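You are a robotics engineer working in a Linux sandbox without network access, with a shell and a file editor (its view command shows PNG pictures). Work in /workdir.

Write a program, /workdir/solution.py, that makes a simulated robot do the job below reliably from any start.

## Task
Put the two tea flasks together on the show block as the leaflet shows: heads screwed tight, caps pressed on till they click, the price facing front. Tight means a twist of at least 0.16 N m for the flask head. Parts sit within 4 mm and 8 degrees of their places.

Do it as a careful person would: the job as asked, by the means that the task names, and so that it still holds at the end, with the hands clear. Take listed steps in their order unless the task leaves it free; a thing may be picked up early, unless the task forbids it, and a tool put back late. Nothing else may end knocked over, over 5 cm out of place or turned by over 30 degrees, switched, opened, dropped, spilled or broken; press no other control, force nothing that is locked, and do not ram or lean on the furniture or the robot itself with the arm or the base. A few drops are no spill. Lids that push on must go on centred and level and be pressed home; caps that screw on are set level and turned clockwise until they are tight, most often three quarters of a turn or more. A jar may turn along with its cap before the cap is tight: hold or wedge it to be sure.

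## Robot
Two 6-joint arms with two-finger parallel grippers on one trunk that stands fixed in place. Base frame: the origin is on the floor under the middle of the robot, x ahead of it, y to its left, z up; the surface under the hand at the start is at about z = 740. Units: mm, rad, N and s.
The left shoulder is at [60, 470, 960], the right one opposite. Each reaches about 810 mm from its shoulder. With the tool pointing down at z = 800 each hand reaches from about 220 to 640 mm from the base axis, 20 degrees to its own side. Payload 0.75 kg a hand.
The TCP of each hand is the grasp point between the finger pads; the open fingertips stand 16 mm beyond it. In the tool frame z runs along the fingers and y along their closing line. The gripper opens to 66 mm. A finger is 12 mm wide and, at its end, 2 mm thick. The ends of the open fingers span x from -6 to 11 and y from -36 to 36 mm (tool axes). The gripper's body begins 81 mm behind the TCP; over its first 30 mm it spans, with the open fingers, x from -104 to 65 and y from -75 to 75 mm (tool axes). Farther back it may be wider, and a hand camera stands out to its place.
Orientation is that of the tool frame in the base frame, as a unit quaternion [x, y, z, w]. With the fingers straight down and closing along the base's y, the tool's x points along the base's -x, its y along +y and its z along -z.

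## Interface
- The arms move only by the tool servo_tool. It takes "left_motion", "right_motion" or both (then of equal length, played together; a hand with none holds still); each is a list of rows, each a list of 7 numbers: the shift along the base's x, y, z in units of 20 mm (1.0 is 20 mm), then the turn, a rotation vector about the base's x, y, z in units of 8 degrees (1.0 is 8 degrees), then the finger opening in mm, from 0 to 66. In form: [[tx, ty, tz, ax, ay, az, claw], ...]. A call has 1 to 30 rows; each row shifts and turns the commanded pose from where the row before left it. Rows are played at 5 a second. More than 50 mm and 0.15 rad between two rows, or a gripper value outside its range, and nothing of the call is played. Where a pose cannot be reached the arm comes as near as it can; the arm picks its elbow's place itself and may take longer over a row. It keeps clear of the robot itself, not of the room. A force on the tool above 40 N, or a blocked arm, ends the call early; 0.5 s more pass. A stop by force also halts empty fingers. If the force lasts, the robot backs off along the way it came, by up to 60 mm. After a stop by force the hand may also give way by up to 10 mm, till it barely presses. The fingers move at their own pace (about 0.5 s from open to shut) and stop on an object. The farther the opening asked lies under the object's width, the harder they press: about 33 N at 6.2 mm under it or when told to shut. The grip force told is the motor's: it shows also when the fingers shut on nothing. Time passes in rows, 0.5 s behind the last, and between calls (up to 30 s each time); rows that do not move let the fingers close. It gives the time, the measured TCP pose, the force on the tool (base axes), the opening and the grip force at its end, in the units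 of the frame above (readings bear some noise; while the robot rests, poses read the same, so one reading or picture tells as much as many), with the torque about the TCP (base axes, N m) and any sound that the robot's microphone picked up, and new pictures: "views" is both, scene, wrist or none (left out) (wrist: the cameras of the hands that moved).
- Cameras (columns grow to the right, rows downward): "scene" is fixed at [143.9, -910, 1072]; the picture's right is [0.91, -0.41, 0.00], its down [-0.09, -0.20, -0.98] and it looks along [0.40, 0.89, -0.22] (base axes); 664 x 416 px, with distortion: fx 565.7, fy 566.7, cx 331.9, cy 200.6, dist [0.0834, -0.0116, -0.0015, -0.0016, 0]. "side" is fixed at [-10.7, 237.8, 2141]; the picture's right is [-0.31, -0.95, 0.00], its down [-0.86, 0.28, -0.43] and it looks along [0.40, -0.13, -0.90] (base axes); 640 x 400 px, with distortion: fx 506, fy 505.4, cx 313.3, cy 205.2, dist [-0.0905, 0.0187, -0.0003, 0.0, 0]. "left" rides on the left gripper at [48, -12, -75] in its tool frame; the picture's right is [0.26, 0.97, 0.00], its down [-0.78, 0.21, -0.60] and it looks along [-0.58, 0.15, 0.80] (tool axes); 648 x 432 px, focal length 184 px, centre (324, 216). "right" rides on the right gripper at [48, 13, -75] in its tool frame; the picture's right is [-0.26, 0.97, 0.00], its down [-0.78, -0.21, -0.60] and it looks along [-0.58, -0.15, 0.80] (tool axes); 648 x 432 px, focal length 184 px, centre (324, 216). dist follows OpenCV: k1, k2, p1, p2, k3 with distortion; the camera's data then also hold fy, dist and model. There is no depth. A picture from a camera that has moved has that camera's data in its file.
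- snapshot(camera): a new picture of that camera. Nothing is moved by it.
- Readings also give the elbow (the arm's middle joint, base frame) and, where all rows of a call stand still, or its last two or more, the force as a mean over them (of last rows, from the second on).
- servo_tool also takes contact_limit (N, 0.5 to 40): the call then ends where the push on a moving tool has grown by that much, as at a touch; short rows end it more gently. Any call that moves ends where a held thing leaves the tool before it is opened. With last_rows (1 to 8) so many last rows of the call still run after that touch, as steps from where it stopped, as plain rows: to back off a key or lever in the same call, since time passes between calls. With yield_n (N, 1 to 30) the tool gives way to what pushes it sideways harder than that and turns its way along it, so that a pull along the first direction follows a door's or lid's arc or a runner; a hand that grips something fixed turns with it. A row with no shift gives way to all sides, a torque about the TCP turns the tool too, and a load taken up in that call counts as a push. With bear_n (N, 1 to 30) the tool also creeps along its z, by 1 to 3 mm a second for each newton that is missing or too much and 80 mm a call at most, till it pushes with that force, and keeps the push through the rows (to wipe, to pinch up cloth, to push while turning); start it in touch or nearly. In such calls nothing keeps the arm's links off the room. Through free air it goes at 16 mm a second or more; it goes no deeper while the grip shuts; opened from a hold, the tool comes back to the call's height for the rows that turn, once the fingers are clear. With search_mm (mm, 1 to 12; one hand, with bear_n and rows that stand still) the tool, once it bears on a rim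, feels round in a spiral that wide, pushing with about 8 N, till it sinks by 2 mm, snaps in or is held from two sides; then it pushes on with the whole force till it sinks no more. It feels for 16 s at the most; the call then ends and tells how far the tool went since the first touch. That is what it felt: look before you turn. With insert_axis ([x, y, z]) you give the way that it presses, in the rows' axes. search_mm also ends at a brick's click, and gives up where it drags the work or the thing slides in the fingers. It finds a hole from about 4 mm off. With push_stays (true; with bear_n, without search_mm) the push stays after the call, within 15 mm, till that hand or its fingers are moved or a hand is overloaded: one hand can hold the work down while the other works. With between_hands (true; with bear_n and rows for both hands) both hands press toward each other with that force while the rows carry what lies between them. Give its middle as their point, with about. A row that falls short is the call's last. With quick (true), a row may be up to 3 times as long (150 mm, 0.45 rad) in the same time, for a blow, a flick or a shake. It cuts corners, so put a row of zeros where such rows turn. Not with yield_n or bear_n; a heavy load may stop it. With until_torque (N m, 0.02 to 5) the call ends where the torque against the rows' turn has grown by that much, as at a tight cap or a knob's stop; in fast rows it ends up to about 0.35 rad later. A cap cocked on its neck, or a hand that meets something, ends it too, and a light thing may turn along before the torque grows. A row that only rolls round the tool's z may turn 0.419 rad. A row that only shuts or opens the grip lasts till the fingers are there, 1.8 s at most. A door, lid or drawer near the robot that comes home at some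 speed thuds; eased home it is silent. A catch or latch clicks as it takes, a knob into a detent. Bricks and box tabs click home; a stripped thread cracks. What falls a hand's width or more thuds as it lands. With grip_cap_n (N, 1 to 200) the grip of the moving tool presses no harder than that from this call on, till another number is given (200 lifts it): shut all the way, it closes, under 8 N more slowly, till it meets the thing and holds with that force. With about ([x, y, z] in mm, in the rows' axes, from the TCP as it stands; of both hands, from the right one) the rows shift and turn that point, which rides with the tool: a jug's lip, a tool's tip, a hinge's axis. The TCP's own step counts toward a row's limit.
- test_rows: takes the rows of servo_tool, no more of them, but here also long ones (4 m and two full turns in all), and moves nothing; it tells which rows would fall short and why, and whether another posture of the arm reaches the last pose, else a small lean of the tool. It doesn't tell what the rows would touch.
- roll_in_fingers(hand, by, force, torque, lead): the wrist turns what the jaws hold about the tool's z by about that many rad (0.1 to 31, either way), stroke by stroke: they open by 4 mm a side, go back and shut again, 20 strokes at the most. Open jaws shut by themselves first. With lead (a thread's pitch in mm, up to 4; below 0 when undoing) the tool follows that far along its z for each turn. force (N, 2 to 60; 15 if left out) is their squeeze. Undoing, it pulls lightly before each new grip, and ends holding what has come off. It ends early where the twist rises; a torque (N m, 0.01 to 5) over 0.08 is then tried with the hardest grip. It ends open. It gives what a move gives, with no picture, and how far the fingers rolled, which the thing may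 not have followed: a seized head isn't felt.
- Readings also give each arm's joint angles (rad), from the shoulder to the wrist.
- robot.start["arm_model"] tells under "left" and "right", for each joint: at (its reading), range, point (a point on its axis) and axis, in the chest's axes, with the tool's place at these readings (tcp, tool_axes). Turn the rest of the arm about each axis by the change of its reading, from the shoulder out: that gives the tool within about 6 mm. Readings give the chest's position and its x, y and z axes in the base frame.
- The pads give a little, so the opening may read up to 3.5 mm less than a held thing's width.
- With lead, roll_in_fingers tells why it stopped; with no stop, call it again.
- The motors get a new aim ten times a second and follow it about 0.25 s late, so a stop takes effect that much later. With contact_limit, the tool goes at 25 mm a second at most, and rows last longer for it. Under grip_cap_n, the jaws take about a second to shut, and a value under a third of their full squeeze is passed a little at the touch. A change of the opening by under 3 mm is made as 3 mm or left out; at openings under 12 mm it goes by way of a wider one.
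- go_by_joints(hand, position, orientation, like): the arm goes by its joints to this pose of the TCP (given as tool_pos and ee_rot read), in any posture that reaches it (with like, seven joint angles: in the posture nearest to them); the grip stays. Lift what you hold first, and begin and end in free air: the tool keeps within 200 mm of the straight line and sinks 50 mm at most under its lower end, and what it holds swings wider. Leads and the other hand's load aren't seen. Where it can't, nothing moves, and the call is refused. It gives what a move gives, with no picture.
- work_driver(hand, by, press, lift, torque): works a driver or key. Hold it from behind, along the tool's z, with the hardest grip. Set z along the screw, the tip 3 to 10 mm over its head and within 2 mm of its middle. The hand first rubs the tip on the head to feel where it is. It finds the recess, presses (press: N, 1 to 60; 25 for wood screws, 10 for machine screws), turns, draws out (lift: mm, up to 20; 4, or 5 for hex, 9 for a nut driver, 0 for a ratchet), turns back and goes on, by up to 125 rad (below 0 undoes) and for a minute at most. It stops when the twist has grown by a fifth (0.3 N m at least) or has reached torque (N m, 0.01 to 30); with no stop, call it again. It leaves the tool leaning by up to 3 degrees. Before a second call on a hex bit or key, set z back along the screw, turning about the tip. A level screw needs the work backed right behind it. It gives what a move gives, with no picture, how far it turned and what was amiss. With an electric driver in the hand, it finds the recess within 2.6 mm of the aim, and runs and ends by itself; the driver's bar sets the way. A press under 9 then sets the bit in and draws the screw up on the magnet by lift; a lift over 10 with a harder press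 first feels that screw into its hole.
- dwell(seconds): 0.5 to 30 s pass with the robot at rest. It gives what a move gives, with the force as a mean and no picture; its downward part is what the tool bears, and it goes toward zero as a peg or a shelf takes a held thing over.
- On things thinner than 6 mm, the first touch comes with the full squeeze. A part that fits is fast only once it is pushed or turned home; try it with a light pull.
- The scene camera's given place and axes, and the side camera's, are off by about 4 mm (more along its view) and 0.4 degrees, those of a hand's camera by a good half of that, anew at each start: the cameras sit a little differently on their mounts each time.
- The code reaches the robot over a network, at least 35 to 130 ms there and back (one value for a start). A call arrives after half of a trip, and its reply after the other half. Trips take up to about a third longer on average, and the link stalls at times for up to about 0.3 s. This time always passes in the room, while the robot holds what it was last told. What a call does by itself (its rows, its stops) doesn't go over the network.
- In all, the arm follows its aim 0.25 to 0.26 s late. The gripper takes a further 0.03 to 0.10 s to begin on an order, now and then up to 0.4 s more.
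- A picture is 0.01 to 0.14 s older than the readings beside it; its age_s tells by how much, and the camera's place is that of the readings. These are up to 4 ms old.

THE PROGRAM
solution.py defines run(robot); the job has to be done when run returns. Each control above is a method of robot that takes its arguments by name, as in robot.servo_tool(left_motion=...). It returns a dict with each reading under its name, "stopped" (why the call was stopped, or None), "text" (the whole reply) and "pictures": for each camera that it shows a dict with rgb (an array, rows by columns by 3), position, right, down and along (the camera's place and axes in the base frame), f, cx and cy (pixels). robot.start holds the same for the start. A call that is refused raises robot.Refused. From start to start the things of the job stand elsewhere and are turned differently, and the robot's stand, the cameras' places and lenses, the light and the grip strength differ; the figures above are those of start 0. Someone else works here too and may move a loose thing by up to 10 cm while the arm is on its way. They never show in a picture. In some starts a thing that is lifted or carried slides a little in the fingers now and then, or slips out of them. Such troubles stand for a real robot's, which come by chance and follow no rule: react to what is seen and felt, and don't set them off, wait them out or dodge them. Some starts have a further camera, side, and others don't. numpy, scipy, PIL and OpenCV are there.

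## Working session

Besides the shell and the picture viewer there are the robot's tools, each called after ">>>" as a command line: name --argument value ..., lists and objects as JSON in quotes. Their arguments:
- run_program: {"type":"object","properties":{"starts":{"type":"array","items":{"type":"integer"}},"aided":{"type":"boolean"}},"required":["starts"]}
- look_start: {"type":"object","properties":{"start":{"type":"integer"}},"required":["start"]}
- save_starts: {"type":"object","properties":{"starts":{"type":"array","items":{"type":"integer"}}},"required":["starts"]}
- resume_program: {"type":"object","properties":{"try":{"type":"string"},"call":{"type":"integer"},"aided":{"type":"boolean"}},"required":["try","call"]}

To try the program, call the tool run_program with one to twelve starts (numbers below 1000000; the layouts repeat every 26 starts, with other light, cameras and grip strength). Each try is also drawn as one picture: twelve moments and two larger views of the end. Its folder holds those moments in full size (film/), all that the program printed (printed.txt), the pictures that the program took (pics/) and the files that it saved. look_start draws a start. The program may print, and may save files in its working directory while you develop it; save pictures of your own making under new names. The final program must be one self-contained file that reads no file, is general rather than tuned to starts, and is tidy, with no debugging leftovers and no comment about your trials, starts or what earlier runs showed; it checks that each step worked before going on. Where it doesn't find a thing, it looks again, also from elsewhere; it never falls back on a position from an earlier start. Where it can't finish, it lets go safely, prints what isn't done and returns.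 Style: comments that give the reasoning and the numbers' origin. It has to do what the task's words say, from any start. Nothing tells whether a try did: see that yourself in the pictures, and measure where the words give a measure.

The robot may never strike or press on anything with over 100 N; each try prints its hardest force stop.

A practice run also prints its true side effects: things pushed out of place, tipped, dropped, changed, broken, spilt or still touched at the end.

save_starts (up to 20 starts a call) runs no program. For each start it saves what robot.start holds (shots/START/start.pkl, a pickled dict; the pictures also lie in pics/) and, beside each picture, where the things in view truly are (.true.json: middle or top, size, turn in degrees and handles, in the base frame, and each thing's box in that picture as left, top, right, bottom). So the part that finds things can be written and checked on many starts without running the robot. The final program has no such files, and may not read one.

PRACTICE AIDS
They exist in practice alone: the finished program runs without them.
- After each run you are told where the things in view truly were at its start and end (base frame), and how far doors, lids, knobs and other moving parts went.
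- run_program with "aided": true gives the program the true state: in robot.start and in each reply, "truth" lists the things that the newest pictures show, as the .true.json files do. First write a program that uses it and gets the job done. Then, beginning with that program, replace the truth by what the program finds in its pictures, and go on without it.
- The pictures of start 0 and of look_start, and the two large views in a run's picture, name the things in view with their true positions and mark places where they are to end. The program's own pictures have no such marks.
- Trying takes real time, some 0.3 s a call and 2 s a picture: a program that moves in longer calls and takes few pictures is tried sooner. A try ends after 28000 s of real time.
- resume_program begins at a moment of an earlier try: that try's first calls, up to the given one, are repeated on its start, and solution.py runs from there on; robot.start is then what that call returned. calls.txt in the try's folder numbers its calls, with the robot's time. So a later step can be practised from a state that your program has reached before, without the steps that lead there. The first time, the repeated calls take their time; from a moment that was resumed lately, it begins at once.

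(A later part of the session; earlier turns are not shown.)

```bash
cd /workdir; cat src/f_room.py; cat src/c_kit.py; cat src/a_geom.py
```

```text
# ----------------------------------------------------------------------------
# What stands where, and how a hand gets past it.
# ----------------------------------------------------------------------------
# Viewpoints (place, azimuth, tilt) with y counted toward the arm's own side. The first is where a hand
# waits; the first four show that half of the table between them, the rest see behind the taller things.
VIEWS = [((-200, 340, 950), -15, 5), ((-40, 330, 960), 20, 20), ((-120, 150, 960), -60, 15), ((-230, 150, 930), 25, -5),
         ((0, 210, 950), -50, 35), ((-120, 430, 930), 50, 10), ((-240, 250, 900), -70, 0)]
# Scores at which a part is taken as found where a closer look once missed it, as found, and as worth a closer look.
SURE, FOUND, LIKELY = 0.62, 0.5, 0.3


def locate_kit(picture):
    """The kit's frame in the base frame, to a centimetre or two."""
    fits = []
    for x, y in itertools.product(range(425, 726, 75), range(-240, 241, 60)):
        guess = pose((x, y, 0))
        fit = Fit([picture], [Body(b.shape, guess @ b.T) for b in (BOARD, BLOCK)], [], np.array([x, y, BLOCK_TOP]),
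                  freedom((60, 60, 8), (0.5, 0.5, 6)), ((40, True), (15, True), (5, True)))
        fits.append((fit.total, fit.support, fit.move @ guess))
    _, support, T = max(fits, key=lambda f: f[0])
    if support < 0.45:
        raise Trouble('the board with the show block is not made out')
    return pose(np.r_[apply(T, (0, 0, BLOCK_TOP))[:2], 0], rot(heading(T[:3, 0]) * EZ))


def tool_axes(azimuth, tilt):
    """Fingers down, then leaning by tilt toward the azimuth; they close across that direction."""
    return rot(azimuth * EZ) @ rot(-tilt * EY) @ DOWN


def strain(q, easy_reach=570):
    """How awkward a posture is for fine work: near full stretch or a joint's stop, the wrist straight or wound up."""
    reach, spare = np.linalg.norm(chain(q)[2][3]), np.minimum(q - JOINT_RANGE[:, 0], JOINT_RANGE[:, 1] - q)
    spare[1] *= 2                       # the shoulder moves the hand farthest, so it needs the least spare
    return ((max(reach - easy_reach, 0) / 8) ** 2 + (max(0.35 - abs(q[4]), 0) / 0.12) ** 2
            + (max(0.2 - spare.min(), 0) / 0.04) ** 2 + 0.3 * q[3] ** 2 + 0.1 * q[5] ** 2
            + 100 * (reach > WRIST_REACH - 4))


@functools.lru_cache(None)
def finger_skin(gap):
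    return gripper(gap).skin(7)


class Room:
    def __init__(self, robot, kit):
        self.arms = {side: Arm(robot, side, kit) for side in (1, -1)}
        colours = {RING: 'yellow', STRAINER: 'steel', CAP: 'yellow', SIGN: 'red'}
        self.parts = {(kind, side): Part(kind, side, colours.get(kind, 'black' if side > 0 else 'green'))
                      for kind in STACK for side in ((0,) if kind is SIGN else (1, -1))}
        self.block = pose()                     # how far the show block, which lies loose, has moved
        self.leaflet = Body(easel(25), pose())  # its place varies by that much, till it is measured
        # The robot's own platform reaches to x = 170 in the base frame.
        self.platform = Body(Shape(solids=[box((-200, 175), (-700, 700), (0, 880))]), inv(kit))

    # -- seeing ----------------------------------------------------------------

    def show_block(self):
        return [Body(body.shape, self.block @ body.T) for body in SHOW_BLOCK]

    def coloured(self, *but):
        for arm in self.arms.values():
            if arm.held:
                arm.held.T = arm.tool() @ arm.in_hand
        return [self.leaflet, self.platform] + [p for p in self.parts.values() if p.T is not None and p not in but]

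    def things(self, *but):
        return self.coloured(*but) + FITTINGS + self.show_block()

    def seat(self, part):
        return apply(self.block, SEATS.get(part.side, SLOT))

    def stack(self, side):
        return [part for part in self.parts.values() if part.placed and part.side == side]

    def look(self, arm, rough=False):
        picture = arm.snapshot(rough)
        picture.other_arm = self.arms[-arm.side].bodies()
        arm.locate(picture, [BOARD] + self.show_block(), self.coloured() + FITTINGS, rough)
        colour = board_colour(picture, self.things())
        picture.board = arm.board = arm.board if colour is None else colour
        return picture

    def survey(self):
        """Calibrate both arms on the board, and find the parts in the same pictures."""
        for arm in self.arms.values():
            arm.jump(self.viewpoint(arm, (-200, 340, 980), 0, 0))
        pictures = {}
        for side, arm in self.arms.items():
            pictures[side] = []
            for k, view in enumerate(VIEWS[:4]):
                self.travel(arm, self.viewpoint(arm, *view))
                pictures[side].append(self.look(arm, rough=k < 2))
            for picture in pictures[side]:      # the first ones were placed by an arm that knew less
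                arm.locate(picture, [BOARD] + self.show_block(), self.coloured() + FITTINGS)
            if np.median([picture.support for picture in pictures[side]]) < 0.45:
                raise Trouble(f'the {arm.name} camera does not make out the board')
            self.park(arm)
        pictures[0] = pictures[1] + pictures[-1]
        fit = max((Fit(pictures[0], [LEAFLET], [], LEAFLET.shape.bounds[0] * [1, 0, 1], freedom((6, 15, 0), (0, 0, 1)),
                       ((10, True), (4, True)), (0, start, 0)) for start in (0, -1.3, 1.3)), key=lambda f: f.support)
        if fit.support > 0.5:
            self.leaflet = Body(easel(3), fit.move)
        # Tall and plainly coloured parts first, so that they are not taken for the others.
        for kind in (FLASK, HEAD, BOOT, RING, CAP, SIGN, STRAINER):
            for part in (p for p in self.parts.values() if p.kind is kind):
                self.spot(part, pictures[part.side], FOUND, GRID[..., 1] * part.side > -30)

    def spot(self, part, pictures, needed, allowed=True):
        """Search the pictures for a part whose place is not known; True if it is found."""
        denied = np.zeros(GRID.shape[:2], bool)
        for place in part.not_at:
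            denied |= np.linalg.norm(GRID - place, axis=2) < 50
        for cells, bar in ((allowed & denied, SURE), (allowed & ~denied, needed)):
            score, T = search(part, pictures, self.coloured(part), FITTINGS + self.show_block(), cells)
            part.T = T if score > bar else None
            if part.T is not None:
                return True
        return False

    def tour(self, side):
        """Pictures from one viewpoint after another, beginning on that side."""
        for side in (side, -side):
            arm = self.use(side)
            for view in VIEWS:
                self.travel(arm, self.viewpoint(arm, *view))
                yield self.look(arm)

    def inspect(self, arm, point):
        """A picture of that point on the block, from as near and as steeply above as the arm manages with ease."""
        options, ahead = [], heading(point - arm.base()[:3, 3])
        for aside, rise, distance, tilt in itertools.product((0, -25, 25), (55, 45, 35), (190, 240, 300, 370), (15, 30)):
            R = tool_axes(ahead + aside * DEG, tilt * DEG)
            eye = point - distance * rot((ahead + aside * DEG) * EZ) @ rot(rise * DEG * EY) @ EX
            options += [(strain(q, 560) + distance / 50 - rise / 10 + abs(aside) / 25 - tilt / 30, q)
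                        for q in arm.solve(pose(eye - R @ arm.seat[:3, 3], R))]
        options.sort(key=lambda option: option[0])
        arm.opening = OPEN
        self.travel(arm, arm.sure(next((q for _, q in options if self.clearance(arm, [q], OPEN) > 16), None)))
        picture = self.look(arm)
        self.watch_block(arm, picture)
        return picture

    def confirm(self, part, picture, needed=0.35):
        """Sharpen the pose of a part at rest; False if it is not where it was."""
        others, guesses = self.things(part), [part]
        if not part.placed and part.kind.round and lean(part.T) < 25 * DEG:
            guesses += [part.at(T) for T in restings(part.kind, part.middle[:2], pose()) if lean(T) + lean(part.T) > 0.1]
        if part.placed and len(Edges(picture, [part], others, 1).points) < 40:
            # So little of it is in sight that it cannot be doubted; what is stacked with it tells where it stands.
            stack = [other for other in self.stack(part.side) if other.kind.round] or [part]
            fit = Fit([picture], stack, self.things(*stack), part.middle, freedom((2, 2, 0.7)), ((8, True), (3, False)))
            score, T = 1, fit.move @ part.T
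        else:                                   # a part in its place has little play: take the nearest fair fit
            doubt, enough = (1.5, 0.5) if part.placed else (3, 0.62)
            score, T = best_of((best_of(sightings_near(guess, [picture], others, rest_freedom(guess, doubt, 4), 2 * doubt),
                                        enough) for guess in guesses), enough)
        if score <= needed or part.placed and np.hypot(*(T[:3, 3] - self.seat(part))[:2]) > 8:  # twice a stack's play
            return False
        if part.placed:                         # what is stacked there stands on one axis, seen or not
            for other in self.stack(part.side):
                other.T = pose(np.r_[T[:2, 3], other.T[2, 3]], other.T[:3, :3])
        else:
            part.T = by_loop(part.at(T), [picture], others)[1] if part.kind is RING else T
        return True

    def watch_block(self, arm, picture):
        """Measure the show block against the board, since it lies loose and can be shifted."""
        others = self.coloured() + FITTINGS

        def sighting(by, doubt, stages):
            bodies = [Body(body.shape, pose(by) @ body.T) for body in self.show_block()]
            fit = Fit([picture], bodies, others, apply(self.block, BLOCK_TOP * EZ) + by,
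                      freedom((doubt, doubt, 0), (0, 0, doubt / 2)), stages)
            return fit.total / (fit.count + 10), fit.move @ pose(by)

        arm.locate(picture, [BOARD], self.things())
        score, move = sighting((0, 0, 0), 4, ((16, True), (6, True), (3, False)))
        if score > 0.5:
            self.block = move @ self.block
        elif len(Edges(picture, self.show_block(), others, 1).points) > 80:
            shifts = sorted(itertools.product(range(-100, 101, 25), range(-100, 101, 25), [0]), key=np.linalg.norm)
            score, move = best_of(sighting(by, 15, ((30, True), (12, True), (5, True), (3, False))) for by in shifts)
            if score > 0.55:
                self.block = move @ self.block
                for part in self.stack(1) + self.stack(-1) + self.stack(0):
                    part.T = move @ part.T
                raise Trouble('the show block has moved')

    # -- getting about ---------------------------------------------------------

    def clearance(self, arm, path, gap, load=None, but=(), cap=20):
        """The least room (mm) that the hand, the forearm and a load (its points in the tool frame) keep."""
        fine = finger_skin(round(gap)) if load is None else np.vstack([finger_skin(round(gap)), load])
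        points, spare = [], np.r_[np.zeros(len(fine)), np.full(len(PALM_SKIN), 3), np.full(6, 45)]
        for q in path:
            elbow, wrist = apply(arm.base(), chain(q + arm.x[:6])[2][2:4])
            points += [apply(arm.tool(q), np.vstack([fine, PALM_SKIN])), np.linspace(elbow, wrist, 6)]
        points, spare = np.vstack(points), np.tile(spare, len(path))
        obstacles = [TABLE, BOARD] + self.things(arm.held, *but) + self.arms[-arm.side].bodies()
        return min((body.distance(points, cap + 45) - spare).min() for body in obstacles).clip(None, cap)

    @staticmethod
    def raised(arm, q, z):
        """A posture with the tool at the height z, drawn toward the shoulder if the reach asks for it."""
        T = arm.tool(q)
        back = unit((arm.base()[:3, 3] - T[:3, 3]) * [1, 1, 0])
        options = (arm.solve(shifted(T, (z - T[2, 3]) * EZ + pull * back), q) for pull in range(0, 160, 15))
        return q if z <= T[2, 3] else next((option for option in options if option is not None), None)

    def travel(self, arm, goal):
        """Take the hand to a posture: empty over the height of a flask, loaded no higher than needed."""
        load = apply(arm.in_hand, arm.held.kind.skin) if arm.held else None
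        gap = arm.gap if arm.held else arm.opening
        # The hand trails its command by some millimetres; at either end it may be nearer than that to things.
        needed = min(14, self.clearance(arm, [arm.q, goal], gap, load) - 1.5)
        start, end = arm.tool()[:3, 3], arm.tool(goal)[:3, 3]
        lowest = min(start[2], end[2])
        if np.linalg.norm(end - start) > 60 and not arm.held:
            lowest = 925
        elif np.linalg.norm(end - start) > 60 and arm.held.kind is FLASK:
            lowest = max(start[2], end[2]) + 30     # it can slide that far in the fingers on the way
        for z in [lowest] + list(np.arange(max(start[2], end[2], lowest), 1130, 25)):
            stops = [arm.q, self.raised(arm, arm.q, z), self.raised(arm, goal, z), goal]
            if any(stop is None for stop in stops):
                continue
            legs = [(a, b) for a, b in zip(stops, stops[1:]) if a is not b]
            if all(self.clearance(arm, swing(a, b, 18), gap, load) >= needed for a, b in legs):
                return arm.play([q for a, b in legs for q in swing(a, b, 30 if arm.held else 40)])
        raise Trouble(f'no free way for the {arm.name} hand')

    @staticmethod
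    def viewpoint(arm, place, azimuth, tilt):
        T = pose(np.multiply(place, [1, arm.side, 1]), tool_axes(azimuth * arm.side * DEG, tilt * DEG))
        return arm.sure(min(arm.solve(T), key=strain, default=None))

    def parked(self, arm):
        return np.abs(self.viewpoint(arm, *VIEWS[0]) - arm.q).max() < 0.1

    def park(self, arm):
        if not self.parked(arm):
            self.travel(arm, self.viewpoint(arm, *VIEWS[0]))
            arm.jump(arm.order)

    def use(self, side):
        """The arm of that side, once the other is out of its way."""
        self.park(self.arms[-side])
        return self.arms[side]


# ----------------------------------------------------------------------------
# The kit. All sizes were measured in close-up pictures. Places are given in the
# kit's own frame: on the floor under the middle of the show block, x away from
# the robot, y to its left. Where that frame lies is found anew in every run.
# ----------------------------------------------------------------------------
TABLE_TOP, BOARD_TOP, BLOCK_TOP = 740.0, 748.0, 758.3
BOARD_X, BOARD_Y = (-192.3, 146.2), (-429.3, 429.3)
BLOCK_X, BLOCK_Y = (-62.3, 62.3), (-115.0, 115.0)
SEATS = {1: (15.6, 60.1, BLOCK_TOP), -1: (15.6, -60.1, BLOCK_TOP)}      # by side: 1 is left, -1 is right
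SLOT = (-44.2, 0.0, BLOCK_TOP)
STANDS = {1: (-102.5, 175.0, BOARD_TOP), -1: (-102.5, -175.0, BOARD_TOP)}
HOLDER = (-147.5, 0.0, BOARD_TOP)

# The board is blue and all around it is wood, which gives its outline a known colour step.
BOARD = Body(Shape(solids=[box(BOARD_X, BOARD_Y, (-1, 0))], lines=outline(BOARD_X, BOARD_Y, 0), step=(1, 0, -1)),
             pose((0, 0, BOARD_TOP)))
BLOCK = Body(Shape(solids=[box(BLOCK_X, BLOCK_Y, (BOARD_TOP, BLOCK_TOP))], step=(-1, 0, 1),
                   lines=outline(BLOCK_X, BLOCK_Y, BOARD_TOP) + outline(BLOCK_X, BLOCK_Y, BLOCK_TOP)), pose())
SEAT = Shape(tubes=[(32.1, 36.5, 0, 8.5)], circles=[(r, z) for r in (32.1, 36.5) for z in (0.1, 8.5)])
SLOT_WALLS = Shape(solids=[box((2.1 * s, 7 * s), (-33.5, 33.5), (0, 10.2)) for s in (1, -1)]
                   + [box((-7, 7), (29.5 * s, 33.5 * s), (0, 10.2)) for s in (1, -1)],
                   lines=outline((-7, 7), (-33.5, 33.5), 0.1) + outline((-2.1, 2.1), (-29.5, 29.5), 10.2))
SHOW_BLOCK = [BLOCK, Body(SLOT_WALLS, pose(SLOT))] + [Body(SEAT, pose(place)) for place in SEATS.values()]

TABLE = Body(Shape(solids=[box((-900, 900), (-1200, 1200), (600, TABLE_TOP)),
                           box(BOARD_X, BOARD_Y, (TABLE_TOP, BOARD_TOP - 1))]), pose())
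LEAFLET = Body(Shape(lines=loop([(161, 210, 746), (161, -210, 746), (305, -210, 1005), (305, 210, 1005)]),
                     step=(-1, -1, -1)), pose())
FITTINGS = [Body(Shape(solids=[box((-5, 5), (-21, 21), (0, 9))]), pose(HOLDER))]
FITTINGS += [Body(Shape(tubes=[(0, 25, 0, 7.5), (0, 17, 0, 13)]), pose(place)) for place in STANDS.values()]


def easel(margin):
    """The leaflet and its easel as an obstacle."""
    profile = (157 - margin, 740), (157 - margin, 748), (303 - margin, 1010), (330, 1010), (400, 740)
    return Shape(solids=[[(x, y, z) for x, z in profile for y in (-210 - margin, 210 + margin)]])


class Kind:
    """A sort of part. Its frame is at the middle of its underside, z up when it stands as it should."""

    def __init__(self, name, shape, width, grip_height, grip_force, round_=True):
        self.name, self.shape, self.round = name, shape, round_
        self.width, self.grip_height, self.grip_force = width, grip_height, grip_force
        self.height = shape.bounds[1, 2]
        self.skin = shape.skin(8)
        points = np.random.default_rng(0).uniform(*shape.bounds, (4000, 3))
        self.inside = points[shape.distance(points) < 0][:150]


BOOT = Kind('boot', Shape(tubes=[(27.6, 29.4, 1.5, 25.7), (0, 28, 0, 3)], flanks=[(29.4, 1.5, 25.7)],
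                          circles=[(29.4, 25.7), (27.6, 25.7), (29, 0.5)]), 58.8, 21, 12)
FLASK = Kind('flask', Shape(tubes=[(0, 26, 3.4, 106), (0, 22.6, 0, 3.4), (0, 23.6, 106, 112), (17.9, 19.5, 112, 130)],
                            flanks=[(26, 3.4, 106), (19.5, 119, 129)],
                            circles=[(25, 1.1), (23.6, 112), (17.9, 130), (19.5, 130)]), 52, 70, 25)
LOOP = Kind('loop', Shape(rods=[((27, 8.3 * s, 3.1), (41, 8.9 * s, 3.1), 2.4) for s in (1, -1)]
                          + [((46.7, -4, 3.1), (46.7, 4, 3.1), 2.4)]), 22, 4, 0, round_=False)
RING = Kind('carry ring', Shape(tubes=[(21.2, 27.15, 0, 6)], rods=LOOP.shape.rods,
                                circles=[(27.15, 6), (21.2, 6), (27.15, 0.1)]), 54.6, 4, 12, round_=False)
# With the colour step away from yellow, a rod's two sides cannot be mixed up, which would be worth 10 degrees.
YELLOW_RING = Shape(RING.shape.tubes, rods=RING.shape.rods, circles=RING.shape.circles, step=(-0.8, -0.8, 1))
STRAINER = Kind('strainer', Shape(tubes=[(0, 16.2, 4, 42), (0, 12.5, 0, 4), (15.1, 20.25, 42, 50)],
                                  flanks=[(16.2, 5, 42), (20.25, 42, 50)],
                                  circles=[(20.25, 50), (15.1, 50), (20.25, 42), (14.9, 1.3)]), 40.2, 48.5, 12)
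HEAD = Kind('head', Shape(tubes=[(0, 26.3, 0, 23.5), (6.4, 10.7, 23.5, 36.6)],
                          circles=[(26.3, 0.1), (26.3, 23.5), (10.7, 36.6), (6.4, 36.6)]), 51.7, 14, 30)
CAP = Kind('cap', Shape(tubes=[(0, 17.1, 0, 14.3), (0, 14.2, 14.3, 18)], flanks=[(17.1, 0, 14.3)],
                        circles=[(17.1, 0.1), (17.1, 14.3), (14.2, 18)]), 34.1, 11, 20)
SIGN_X, SIGN_Y = (-1.5, 1.5), (-29, 29)
PRICE_LABEL = loop([(-1.6, -27.1, 11.5), (-1.6, 27.1, 11.5), (-1.6, 27.1, 45.9), (-1.6, -27.1, 45.9)])  # on the front only
SIGN = Kind('price sign', Shape(solids=[box(SIGN_X, SIGN_Y, (0, 48))],
                                lines=PRICE_LABEL + outline(SIGN_X, SIGN_Y, 48) + outline(SIGN_X, SIGN_Y, 0.1)
                                + [((x, y, 0), (x, y, 48)) for x in SIGN_X for y in SIGN_Y]),
            58, 36, 6, round_=False)


# In the leaflet's order: what each part goes on (None: the block), how high over that one's
# underside it ends, and how far it sinks from where it can first touch.
STACK = {BOOT: (None, 1.7, 6.8), FLASK: (BOOT, 4.0, 21.7), RING: (FLASK, 112.0, 17.6), STRAINER: (FLASK, 87.6, 42.0),
         HEAD: (FLASK, 124.0, 13.6), CAP: (HEAD, 26.3, 10.3), SIGN: (None, 1.7, 11.3)}
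HEAD_TRAVEL, CAP_TRAVEL = 4.5, 1.8      # how much farther they sink till screwed tight and clicked on
PITCH = 3.0


class Part(Body):
    def __init__(self, kind, side, colour, T=None):
        super().__init__(kind.shape, T)
        self.kind, self.side, self.colour = kind, side, colour
        self.name = {1: 'left ', -1: 'right ', 0: ''}[side] + kind.name
        self.unplace()
        self.not_at = []                        # places where a closer look did not bear it out

    def unplace(self):
        self.offered = self.placed = self.threaded = self.tight = self.finished = False
        self.sunk, self.setbacks = 0.0, 0

    def sink_to(self, depth):
        self.T, self.sunk = shifted(self.T, (self.sunk - depth) * EZ), depth

    def at(self, T):
        other = copy.copy(self)
        other.T = T
        return other

    @property
    def middle(self):
        return apply(self.T, self.kind.height / 2 * EZ)
import collections
import contextlib
import copy
import functools
import itertools

import cv2
import numpy as np
from scipy.spatial import ConvexHull
from scipy.spatial.transform import Rotation

# ----------------------------------------------------------------------------
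# Poses are 4 x 4 matrices, lengths are mm.
# ----------------------------------------------------------------------------
EX, EY, EZ = np.eye(3)
DEG = np.pi / 180


def unit(v):
    v = np.asarray(v, float)
    return v / np.maximum(np.linalg.norm(v, axis=-1, keepdims=True), 1e-9)


def rot(vector):
    return Rotation.from_rotvec(vector).as_matrix()


def rotvec(matrix):
    return Rotation.from_matrix(matrix[:3, :3]).as_rotvec()


def pose(t=(0, 0, 0), R=np.eye(3)):
    T = np.eye(4)
    T[:3, :3], T[:3, 3] = R, t
    return T


def inv(T):
    return pose(-T[:3, :3].T @ T[:3, 3], T[:3, :3].T)


def apply(T, points):
    return np.asarray(points, float) @ T[:3, :3].T + T[:3, 3]


def shifted(T, by):
    return pose(T[:3, 3] + by, T[:3, :3])


def turned(T, vector, about):
    R = rot(vector)
    return pose(R @ (T[:3, 3] - about) + about, R @ T[:3, :3])


def angle_between(a, b):
    return np.arccos(np.clip(unit(a) @ unit(b), -1, 1))


def wrap(angle):
    return (angle + np.pi) % (2 * np.pi) - np.pi


def heading(vector):
    return np.arctan2(vector[1], vector[0])


def twist(T, origin):
    """The shift and the turn that lead from the pose origin to the pose T."""
    return np.r_[T[:3, 3] - origin[:3, 3], rotvec(T[:3, :3] @ origin[:3, :3].T)]


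def moved(T, by):
    return pose(T[:3, 3] + by[:3], rot(by[3:]) @ T[:3, :3])


def spin(angle):
    return pose(R=rot(angle * EZ))


def spun_like(T, model):
    """The pose T, turned about its own z to be as like the model as it can."""
    M = T[:3, :3].T @ model[:3, :3]
    return T @ spin(np.arctan2(M[1, 0] - M[0, 1], M[0, 0] + M[1, 1]))


def levelled(T, z):
    return spun_like(pose(np.r_[T[:2, 3], z]), T)


def lean(T):
    return angle_between(T[:3, 2], EZ)
```

```bash
cd /workdir; cat tmp/harness.py; cat tmp/t27.py; cat tmp/t72.py; ls runs | tail -30
```

```text
# dev harness: loads the sources, logs fits as pictures
import glob,pickle,time,sys,json,os,traceback,builtins
for _f in sorted(glob.glob('/workdir/src/[a-z]_*.py')): exec(compile(open(_f).read(),_f,'exec'))
np.set_printoptions(precision=1,suppress=True,linewidth=170)
NAMES={'flask boot':BOOT,'tea flask':FLASK,'carry ring':RING,'tea strainer':STRAINER,'flask head':HEAD,'spout cap':CAP,'price sign':SIGN}
class Spy:
    def __init__(s,robot,n=0): s.r=robot;s.start=robot.start;s.Refused=robot.Refused;s.n=n;s.log=[];s.truth=robot.start.get('truth');s.t=0;s.pics=0
    def __getattr__(s,name):
        def call(**k):
            r=getattr(s.r,name)(**k);s.n+=1;s.t=r.get('time_s',s.t);s.pics+=name=='snapshot'
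            if r.get('truth'): s.truth=r['truth']
            s.log.append((s.n,name,k,{a:b for a,b in r.items() if a not in('pictures','text')}))
            odd=[(a,b) for a,b in r.items() if a not in s.start and 'allow a turn' not in a and 'mean force' not in a and 'stopped in' not in a and a not in('truth','taken','stops so far')]
            if odd or r['stopped']: say('   !',name,r['stopped'],odd)
            return r
        return call
SPY=None;KIT=None;FITS={};BEST=(0,None)
LOG=open('dev.txt','w',buffering=1)
def say(*a): builtins.print(f'[{SPY.n} {SPY.t:.0f}s]',*a,file=LOG)
NP=[]
def print(*a):
    say('PRINT',*a);NP.append(SPY.n)
    if len(NP)<7 or 'again' not in a[0]: builtins.print(f'[{SPY.n} {SPY.t:.0f}s]',str(a[0]).replace('Trying again: ','')[:76])
    if sys.exc_info()[0]: say('   from',' < '.join(f'{f.name}:{f.lineno}' for f in traceback.extract_tb(sys.exc_info()[2])[::-1] if f.name not in('g','call')))
    if len(NP)>MAXT or len(NP)>3 and NP[-4]==SPY.n: raise KeyboardInterrupt('too much trouble')
MAXT=12
def overlay(tag,pad=25):
    if BEST[1] is None or id(BEST[1]) not in FITS: return
    fit=FITS[id(BEST[1])][0];e=fit.edges[0];p=e.picture
    if not len(e.uv): return
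    uv=p.project(apply(fit.move@inv(fit.placed),e.points))
    lo=np.maximum(uv.min(0)-pad,0).astype(int);hi=np.minimum(uv.max(0)+pad,p.size).astype(int);sc=min(4,420/max(hi-lo))
    im=p.rgb[lo[1]:hi[1],lo[0]:hi[0],::-1];im=np.clip(255*(im/max(np.percentile(im,98),60)*.85)**.7,0,255).astype(np.uint8)
    im=cv2.resize(im,None,fx=sc,fy=sc,interpolation=cv2.INTER_CUBIC)
    for (u,v),k in zip((uv-lo+.5)*sc,fit.supports[0]): cv2.circle(im,(int(u),int(v)),1,(255,0,255) if k>.3 else (0,0,255),-1)
    im=im[::-1,::-1].copy();cv2.putText(im,f'{SPY.n} {tag} {BEST[0]:.2f}',(3,14),0,.45,(0,255,255))
    os.makedirs('fits',exist_ok=True);cv2.imwrite(f'fits/{SPY.n:04d}_{len(os.listdir("fits")):03d}.jpg',im)
_init=Fit.__init__
def _fi(s,pictures,bodies,others,about,free,stages=((6,False),(3,False)),start=None):
    global LAST
    _E=Edges.__init__;seen=[]
    def E(e,p,b,*a,**k): seen.append(b[0].T);_E(e,p,b,*a,**k)
    Edges.__init__=E
    try: _init(s,pictures,bodies,others,about,free,stages,start)
    finally: Edges.__init__=_E
    s.placed=seen[-1]@np.linalg.inv(bodies[0].T);LAST=s
Fit.__init__=_fi
_judge=judge;NJ=0
def judge(*a,**k):
    global NJ
    r=_judge(*a,**k);FITS[id(r[1])]=(LAST,r[1]);NJ+=1;return r
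_best=best_of
def best_of(*a,**k):
    global BEST
    BEST=_best(*a,**k);return BEST
def true_of(part):
    if part is None or part.T is None: return ''
    c=apply(part.T,part.kind.height/2*EZ+(10.5*EX if part.kind is RING else 0))
    o=[(np.array(t['centre'])-KIT,t) for t in SPY.truth or [] if NAMES.get(t['name']) is part.kind]
    if not o: return f'at {c}'
    p,t=min(o,key=lambda x:np.linalg.norm(x[0]-c))
    return f"e-t {c-p} tilt {lean(part.T)/DEG:.0f}/{t['tilt']}"+(f" yaw {heading(part.T[:3,0])/DEG:.0f}/{t['yaw']:.0f}" if not part.kind.round else '')+f" z{t['foot_top_z'][0]:.0f}"
def watch(cls,name,after=None,before=None):
    f=getattr(cls,name)
    def g(s,*a,**k):
        global NJ
        if before: before(s,*a,**k)
        n=SPY.n;r='raised';j=NJ
        try: r=f(s,*a,**k);return r
        finally:
            if after: after(s,r,(SPY.n-n,NJ-j),*a,**k)
    setattr(cls,name,g)
def sc(n): return f'{BEST[0]:.2f}/{n[1]}'
def _cl(s,r,n,part,*a,**k): overlay(part.name);say(' rest',part.name,r,sc(n),true_of(part))
def _se(s,r,n,part,*a,**k): overlay('seated');say(' seated',part.name,r,sc(n),BEST[1] is not None and (BEST[1][:3,3]-s.goal(part)[:3,3],round(lean(BEST[1])/DEG,1)),stack(part.side))
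def _ch(s,r,n,arm,*a,**k): s.things();overlay('held');say(' held',r or '',sc(n),f'gap {arm.gap} pad',apply(inv(arm.in_hand),PAD),true_of(arm.held))
def _st(s,r,n,T,point=PAD,*a,**k): n[0] and say('  settle',n[0],apply(T,point)-apply(s.tool(),point),twist(T,s.tool())[3:]/DEG)
def _sl(s,r,n,ring,*a): overlay('loop');say(' loop',r,sc(n),true_of(ring))
def _sk(s,r,n,arm,part,stance,angle,press): say(f' stroke {angle/DEG:.0f} press {press} ->',r if r=='raised' else f'{r/DEG:.0f}',f'sunk {part.sunk:.1f}','F',round(max([np.linalg.norm(x[3][arm.name+'_contact_force']) for x in SPY.log[-n[0]:] if x[1]!='snapshot'] or [0])),stack(part.side))
def _ds(s,r,n,head,*a): overlay('depth');say(' depth',r,sc(n),f'sunk {head.sunk:.1f}',stack(head.side))
def _in(s,r,n,arm,point): r!='raised' and say(' inspect',arm.name,r.eye-point,f'{r.support:.2f}')
def _ts(s,r,n,*a): say(' stance',r if r=='raised' else (np.array(r[:3])/DEG,r[3][0]*10))
def _pl(s,r,n,arm,part,goal): r and r!='raised' and say(' plan',arm.name,part.name,'to',goal[:3,3],f'cost {r[0]:.1f} tilt {np.arccos(-r[1][2,2])/DEG:.0f} world tilt {np.arccos(-(r[2]@r[1])[2,2])/DEG:.0f} az {heading((r[2]@r[1])[:3,1])/DEG-90:.0f}',r[3]*10)
def _sp(s,r,n,part,*a): say(' spot',part.name,r,sc(n),true_of(part))
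def _lk(s,r,n,arm,*a,**k):
    FITS.clear()
    if r!='raised' and (r.support<.5 or np.abs(arm.x[18:21]).max()>1.3): say("  look",f"{r.support:.2f}",arm.x[18:21])
def _adv(s,part): checkpoint(s);say('==',part.name,'placed' if part.placed else '',[a.name for a in s.arms.values() if a.held],'pics',SPY.pics)
watch(Room,'confirm',_cl);watch(Hands,'check_held',_ch);watch(Arm,'settle',_st);watch(Job,'seated',_se);watch(Job,'see_loop',_sl)
watch(Job,'depth_seen',_ds);watch(Room,'inspect',_in);watch(Job,'review',before=lambda s:(checkpoint(s),say('== review')));watch(Job,'stroke',_sk);watch(Job,'turning_stance',_ts);watch(Hands,'plan',_pl);watch(Room,'spot',_sp);watch(Room,'look',_lk);watch(Job,'advance',before=_adv)
watch(Room,'watch_block',lambda s,r,n,arm,p:say(' block',f'{LAST.support:.2f}',apply(s.block,(0,0,0)),heading(s.block[:3,0])/DEG,[(np.array(t['centre'])-KIT,t['yaw']) for t in SPY.truth or [] if t['name']=='show block']))
def checkpoint(job):
    st=dict(n=SPY.n,KIT=KIT,parts={p.name:{a:b for a,b in vars(p).items() if a not in('kind','shape')} for p in job.parts.values()},platform=job.platform.T,block=job.block,leaflet=job.leaflet.T,
      arms={k:{a:(b.name if isinstance(b,Part) else b) for a,b in vars(m).items() if a not in('robot','reply')} for k,m in job.arms.items()})
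    os.makedirs('ck',exist_ok=True);pickle.dump(st,open(f'ck/{SPY.n}.pkl','wb'))
def restore(robot,run,n):
    global SPY,KIT
    st=pickle.load(open(glob.glob(f'/workdir/runs/{run}*/ck/{n}.pkl')[0],'rb'));SPY=Spy(robot,st['n']);KIT=st['KIT'];job=Job(SPY,np.eye(4));by={p.name:p for p in job.parts.values()}
    for n,d in st['parts'].items(): vars(by[n]).update(d)
    job.platform.T=st['platform'];job.block=st['block'];job.leaflet=Body(easel(3),st.get('leaflet',pose()))
    for k,d in st['arms'].items(): vars(job.arms[k]).update(d);job.arms[k].held=by.get(d['held'])
    job.survey=lambda:None
    return job
REAL_RUN=run
def whole(robot):
    global SPY,KIT
    SPY=Spy(robot)
    sg=[t for t in robot.start.get('truth',[]) if t['name']=='price sign']
    KIT=np.array([sg[0]['centre'][0]+147.5,sg[0]['centre'][1],0]) if sg else np.zeros(3)
    REAL_RUN(SPY)
def guarded(f):
    def run(robot):
        try: f(robot);say('DONE',stack(1),'|',stack(-1))
        except (Exception,KeyboardInterrupt): traceback.print_exc(file=LOG);builtins.print(traceback.format_exc()[-400:])
        say('CPU',time.process_time());pickle.dump(SPY.log,open('log.pkl','wb'))
    return run
def stack(side):
    o=[]
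    for t in SPY.truth or []:
        k=NAMES.get(t['name']);c=np.array(t['centre'])-KIT;s=SEATS.get(side,SLOT)
        if k and np.hypot(c[0]-s[0],c[1]-s[1])<25: o.append((c[2],f"{k.name.split()[-1][:2]}({c[0]-s[0]:.0f},{c[1]-s[1]:.0f} z{t['foot_top_z'][0]:.0f} y{t['yaw']:.0f} t{t['tilt']})"))
    return ' '.join(s for _,s in sorted(o))
# offline replay of a look: run, checkpoint, snapshot call
exec(open('/workdir/tmp/dev.py').read())
def job_at(run,ck,n=None):
    d=glob.glob(f'/workdir/runs/{run}*')[0]
    st=pickle.load(open(f'{d}/ck/{ck}.pkl','rb'));log=pickle.load(open(d+'/log.pkl','rb'))
    class R:
        Refused=KeyError
        start=load(0)
        def snapshot(s,camera): return {'pictures':{camera:run_pic(run,s.n)}}
    r=R();job=Job(r,np.eye(4));by={p.name:p for p in job.parts.values()}
    for nm,dd in st['parts'].items(): vars(by[nm]).update(dd)
    job.platform.T=st['platform'];job.block=st['block']
    for k,dd in st['arms'].items(): vars(job.arms[k]).update(dd);job.arms[k].held=by.get(dd['held'])
    def goto(n):
        r.n=n;last=[x for m,name,k,x in log if m<n and name!='snapshot'][-1]
        for a in job.arms.values(): a.read(last)
        job.truth=[x for m,name,k,x in log if m<=n and x.get('truth')][-1]['truth'] if any(x.get('truth') for m,name,k,x in log) else None
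    job.goto=goto;job.KIT=st['KIT']
    if n: goto(n)
    return job
if __name__=='__main__' and sys.argv[0].endswith('t27.py'):
    job=job_at('022_start26',64,66);arm=job.arms[-1]
    print(np.sqrt(np.diag(arm.P))/Arm.DOUBT, arm.x/Arm.DOUBT)
    x,P=arm.x.copy(),arm.P.copy();ims=[]
    for stages in (((6,True),(3,False)),((14,True),(6,True),(3,False)),((20,True),(8,True),(3,False)),((12,False),(6,False),(3,False))):
        arm.x,arm.P=x.copy(),P.copy()
        p=arm.snapshot();arm.x[18:],arm.P[18:],arm.P[:,18:]=0,0,0;arm.P[18:,18:]=np.diag(arm.DOUBT[18:]**2)
        t0=arm.tool()
        f=arm.learn(p,lambda x:arm.tool(p.q,x)@arm.mount(x),[BOARD]+job.show_block(),job.coloured()+FITTINGS,stages)
        print(stages,f.support,f.count,f.a,twist(arm.tool(),t0)*[1,1,1,57,57,57],np.sqrt(np.diag(f.covariance)))
        ims.append(show(p,[BOARD]+job.show_block(),job.coloured()+FITTINGS))
    grid(ims,2)
exec(open('/workdir/tmp/t27.py').read())
job=job_at('037_start142',428,428);arm=job.arms[1]
for p in job.parts.values(): print(p.name,None if p.T is None else p.T[:3,3],p.placed,p.offered)
fl=job.parts[FLASK,1];ri=job.parts[RING,1]
for a in job.arms.values(): a.q=job.viewpoint(a,*VIEWS[0])
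print(job.plan(arm,fl,job.goal(fl)) is not None);ri.T=None
print(job.plan(arm,fl,job.goal(fl)) is not None)
fl.T=job.goal(fl);fl.placed=True
for xy in ((128,328),(-100,100),(-60,300),(-230,200)):
  for a in (0,60,136,200):
    ri.T=pose(np.r_[xy,floor_under(np.array(xy))],rot(a*DEG*EZ));t=time.time();p=job.plan(arm,ri,job.goal(ri));print(xy,a,p and round(p[0],1),round(time.time()-t,1))
036_start120
036_start130
036_start131
036_start132
036_start133
036_start134
036_start135
036_start136
036_start137
036_start138
036_start139
036_start140
037_start141
037_start142
037_start143
037_start144
037_start145
037_start147
037_start148
037_start150
037_start151
037_start152
037_start154
037_start155
038_start142
038_start152
038_start156
038_start158
038_start167
038_start171
```

```bash
cd /workdir; for r in 142 156 167; do echo == $r; grep -n "TEST back out" runs/038_start$r/dev.txt | tail -3; done; n=$(grep -n "TEST back out" runs/038_start156/dev.txt | tail -1 | cut -d: -f1); sed -n "$((n-14)),$((n+26))p" runs/038_start156/dev.txt | cut -c1-220
```

```text
== 142
294:[476 807s] TEST back out
333:[536 912s] TEST back out
370:[593 1011s] TEST back out
== 156
300:[483 848s] TEST back out
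357:[573 1013s] TEST back out
405:[648 1152s] TEST back out
== 167
314:[503 833s] TEST back out
357:[567 944s] TEST back out
463:[771 1288s] TEST back out
[625 1104s]  held  0.72/1 gap 50.8 pad [ 1.3 -0.5 16.8] e-t [-0.   0.4  0.6] tilt 0/1 z764
[628 1111s] == left head  [] pics 194
[628 1111s]  plan left left head to [ 15.1  62.9 888. ] cost 1.3 tilt 40 world tilt 40 az -70 [-8.9  5.3 21.9  8.1 -3.2 -4.3]
[631 1127s]  rest left head True 0.78/1 e-t [1.4 1.5 0.3] tilt 0/0 z740
[633 1129s]  rest left head True 0.80/1 e-t [1.1 1.7 0.2] tilt 0/0 z740
[635 1132s]  rest left head True 0.71/1 e-t [0.8 1.7 0.8] tilt 0/0 z740
[639 1136s]  held  0.67/1 gap 50.2 pad [ 0.4 -0.5 14.3] e-t [0.7 1.8 0.1] tilt 1/1 z766
[639 1136s] == left head  ['left'] pics 198
[642 1146s]  held  0.68/1 gap 50.2 pad [ 0.7 -0.2 14.3] e-t [ 0.8  1.4 -0.2] tilt 1/1 z920
[642 1146s]  rest left flask True 0.68/0 e-t [0.9 1.6 0. ] tilt 0/0 z764
[644 1148s]  held  0.67/1 gap 50.2 pad [ 0.4 -0.4 14.5] e-t [ 1.5  1.1 -1.3] tilt 1/0 z908
[644 1148s]  rest left flask True 0.73/1 e-t [2.  0.6 0. ] tilt 0/0 z764
[646 1150s]  held  0.68/1 gap 50.2 pad [ 0.4 -0.5 14.5] e-t [ 1.6  1.2 -0.6] tilt 0/0 z896
[648 1152s]  held  0.67/1 gap 50.2 pad [ 0.3 -0.5 14.5] e-t [ 1.2  1.6 -0.6] tilt 0/0 z888
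[648 1152s] TEST back out
[652 1160s]  block 0.84 [1.9 1.1 0. ] 0.2010202846239619 [(array([  1.5,   0. , 760. ]), -90.0)]
[652 1160s]  inspect right [-147.5 -150.8  213.2] 0.83
[652 1160s]  rest left flask True 0.77/0 e-t [  1.1  -0.2 -26. ] tilt 0/0 z790
[655 1165s]  held  0.64/10 gap 50.2 pad [ 0.2  0.5 15.9] e-t [-0.4 -0.2 -9.3] tilt 6/0 z917
[655 1165s]  rest left flask True 0.68/1 e-t [ -0.6   1.3 -29. ] tilt 0/0 z793
[657 1168s]  held  0.65/10 gap 50.2 pad [ 0.1  0.6 16. ] e-t [ 1.3  0.4 -2.2] tilt 0/6 z904
[657 1168s]  rest left flask True 0.65/0 e-t [ -2.2   1.4 -19. ] tilt 0/6 z780
[660 1174s]   settle 3 [ 0.3 -0.   0.1] [ 0.1  0.2 -0. ]
[661 1174s]  held  0.65/10 gap 50.2 pad [-0.   0.4 15.9] e-t [ 1.6  0.3 -2. ] tilt 1/6 z907
[661 1174s]  rest left flask True 0.65/0 e-t [ -3.7   2.5 -22. ] tilt 0/6 z783
[663 1178s]   settle 2 [-0.6  0.2  0.2] [-0.   0.4 -0.2]
[664 1178s]  held  0.64/10 gap 50.2 pad [ 0.   0.5 15.9] e-t [ 1.8  0.3 -2.4] tilt 0/6 z907
[664 1178s]  rest left flask False 0.64/0 e-t [ -5.7   5.5 -22. ] tilt 0/6 z783
[666 1183s]  block 0.81 [1.8 1.  0. ] 0.18766460131172089 [(array([  1.5,   0. , 760. ]), -90.0)]
[666 1183s]  inspect right [-137.6 -141.2  138.7] 0.80
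[666 1183s]  rest left flask False 0.34/12 e-t [ -5.7   5.5 -22. ] tilt 0/6 z783
[668 1188s] PRINT Trying again: the left flask is not in its place.
[668 1188s]    from check_placed:49 < line_up:90 < onto_mate:134 < onto_mate:12 < insert:159 < insert:7 < advance:369 < work:422
[669 1189s] == left flask  ['left'] pics 208
[671 1196s]   look 0.22 [0. 0. 0.]
[671 1196s]  held raised 0.38/150 gap 50.8 pad [ 0.   0.5 15.9] e-t [ 6.2 -8.1  0.7] tilt 1/82 z759
[672 1202s]    ! servo_tool stopped in row 15 (left hand): the force on the tool passed its limit at 40 N (the readings are from after the stop); the commanded pose is now the measured one []
[672 1202s] PRINT Trying again: the left arm stopped: stopped in row 15 (left hand): the force on the tool passed its limit at 40 N (the readings are from after the stop); the commanded pose is now the measured one.
[672 1202s]    from servo:273 < play:262 < glide:299 < set_down:247 < <genexpr>:255 < put_aside:255 < advance:367 < work:422
[673 1203s] == left flask  ['left'] pics 209
[675 1205s]   look 0.20 [0. 0. 0.]
```

```bash
cd /workdir; grep -h "held" runs/03[67]_start*/dev.txt | wc -l; echo; for r in runs/03[67]_start*; do grep "PRINT" $r/dev.txt | grep -v Done | sed "s|^|$(basename $r) |" | cut -c1-150; done
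```

```text
1893

036_start132 [109 200s] PRINT Trying again: the right arm stopped: stopped in row 7 (right hand): the held thing left the tool; the commanded pose is 
036_start132 [134 247s] PRINT Trying again: the right arm stopped: stopped in row 8 (right hand): the held thing left the tool; the commanded pose is 
036_start138 [35 72s] PRINT Trying again: the left arm stopped: stopped in row 6 (left hand): the held thing left the tool; the commanded pose is now 
036_start138 [242 461s] PRINT Trying again: the left arm cannot go that way.
036_start139 [518 961s] PRINT Trying again: the left carry ring does not follow its flask.
037_start142 [223 401s] PRINT Trying again: the left carry ring does not go in.
037_start142 [305 525s] PRINT Trying again: the left carry ring does not go in.
037_start142 [373 630s] PRINT Trying again: the left flask is not in its place.
037_start142 [415 715s] PRINT Trying again: the left boot is not in its place.
037_start142 [430 779s] PRINT Trying again: the left flask cannot be taken where it lies.
037_start142 [436 820s] PRINT Trying again: the left flask cannot be taken where it lies.
037_start142 [442 861s] PRINT Trying again: the left flask cannot be taken where it lies.
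037_start142 [448 901s] PRINT Trying again: the left flask cannot be taken where it lies.
037_start142 [454 942s] PRINT Trying again: the left flask cannot be taken where it lies.
037_start142 [460 983s] PRINT Trying again: the left flask cannot be taken where it lies.
037_start142 [466 1024s] PRINT Trying again: the left flask cannot be taken where it lies.
037_start142 [472 1065s] PRINT Trying again: the left flask cannot be taken where it lies.
037_start142 [478 1106s] PRINT Trying again: the left flask cannot be taken where it lies.
037_start147 [238 431s] PRINT Trying again: the right strainer sits oddly in the fingers.
037_start150 [245 431s] PRINT Trying again: the left arm stopped: stopped in row 12 (left hand): the held thing left the tool; the commanded pose is n
037_start150 [376 672s] PRINT Trying again: the right strainer does not go in.
037_start150 [395 705s] PRINT Trying again: the right strainer sits oddly in the fingers.
037_start151 [213 375s] PRINT Trying again: the left hand does not get to its place.
037_start152 [209 374s] PRINT Trying again: the left arm stopped: stopped in row 5 (left hand): the held thing left the tool; the commanded pose is no
037_start152 [217 403s] PRINT Trying again: the left strainer cannot be taken where it lies.
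037_start152 [223 426s] PRINT Trying again: the left strainer cannot be taken where it lies.
037_start152 [229 448s] PRINT Trying again: the left strainer cannot be taken where it lies.
037_start152 [235 470s] PRINT Trying again: the left strainer cannot be taken where it lies.
037_start152 [241 493s] PRINT Trying again: the left strainer cannot be taken where it lies.
037_start152 [247 516s] PRINT Trying again: the left strainer cannot be taken where it lies.
037_start152 [253 538s] PRINT Trying again: the left strainer cannot be taken where it lies.
037_start152 [259 559s] PRINT Trying again: the left strainer cannot be taken where it lies.
037_start152 [265 582s] PRINT Trying again: the left strainer cannot be taken where it lies.
037_start152 [271 604s] PRINT Trying again: the left strainer cannot be taken where it lies.
037_start152 [277 626s] PRINT Trying again: the left strainer cannot be taken where it lies.
037_start152 [283 648s] PRINT Trying again: the left strainer cannot be taken where it lies.
037_start155 [33 68s] PRINT Trying again: the left arm stopped: stopped in row 6 (left hand): the held thing left the tool; the commanded pose is now 
```

```bash
cd /workdir; grep -h "PRINT" runs/03[0-7]_start*/dev.txt | sed 's/.*PRINT //; s/left\|right/X/g; s/row [0-9]*/row N/' | cut -c1-110 | sort | uniq -c | sort -rn; echo; grep -h "seated .* head" runs/03[2-7]_start*/dev.txt | sed 's/.*seated//' | cut -c1-75 | awk '{print}' | sort -t, -k2 | tail -8; ls -d runs/03[0-7]* | wc -l
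```

```text
     52 Done: both flasks and the price sign stand on the show block.
     24 Trying again: the X strainer cannot be taken where it lies.
     12 Trying again: the X boot does not go in.
     10 Trying again: no free way for the X hand.
      9 Trying again: the X flask cannot be taken where it lies.
      9 Trying again: the X arm stopped: stopped in row N (X hand): the held thing X the tool; the commanded pose is n
      7 Trying again: the X arm stopped: stopped in row N (X hand): the force on the tool passed its limit at 40 N (th
      6 Trying again: there is no place for the X cap.
      6 Trying again: the X arm cannot go that way.
      5 Trying again: the X head does not go in.
      4 Trying again: the X hand does not get to its place.
      4 Trying again: the X arm stopped: X hand out of reach, approached as far as the arm can.
      3 Trying again: the X strainer sits oddly in the fingers.
      3 Trying again: the X head does not sit X.
      3 Trying again: the X cap does not go in.
      2 Trying again: the X carry ring does not go in.
      2 Trying again: the X boot is not in its place.
      1 Trying again: the price sign does not sit X.
      1 Trying again: the price sign does not go in.
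      1 Trying again: the X strainer is nowhere to be seen.
      1 Trying again: the X strainer does not go in.
      1 Trying again: the X head is not in its place.
      1 Trying again: the X flask is not in its place.
      1 Trying again: the X carry ring does not follow its flask.

 right head True 0.65/1 (array([-1.4, -1.3, -0.4]), np.float64(0.4)) bo(-1,
 right head True 0.58/12 (array([-0.7, -1.3, -0.7]), np.float64(0.2)) bo(1,
 right head True 0.68/1 (array([-1.1, -1.4, -0.1]), np.float64(0.1)) bo(-0,
 right head True 0.66/1 (array([-1.3, -1.4, -1.5]), np.float64(0.1)) bo(-0,
 right head True 0.67/1 (array([ 1.5, -1.4, -2. ]), np.float64(0.3)) bo(-0,
 right head True 0.73/1 (array([ 0.5, -1.5, -1.5]), np.float64(0.3)) bo(1,1
 right head True 0.72/1 (array([-1.5, -2.1, -1.7]), np.float64(0.3)) bo(2,0
 right head True 0.70/1 (array([-0.5, -2.5, -1.5]), np.float64(0.1)) bo(1,-
68
```

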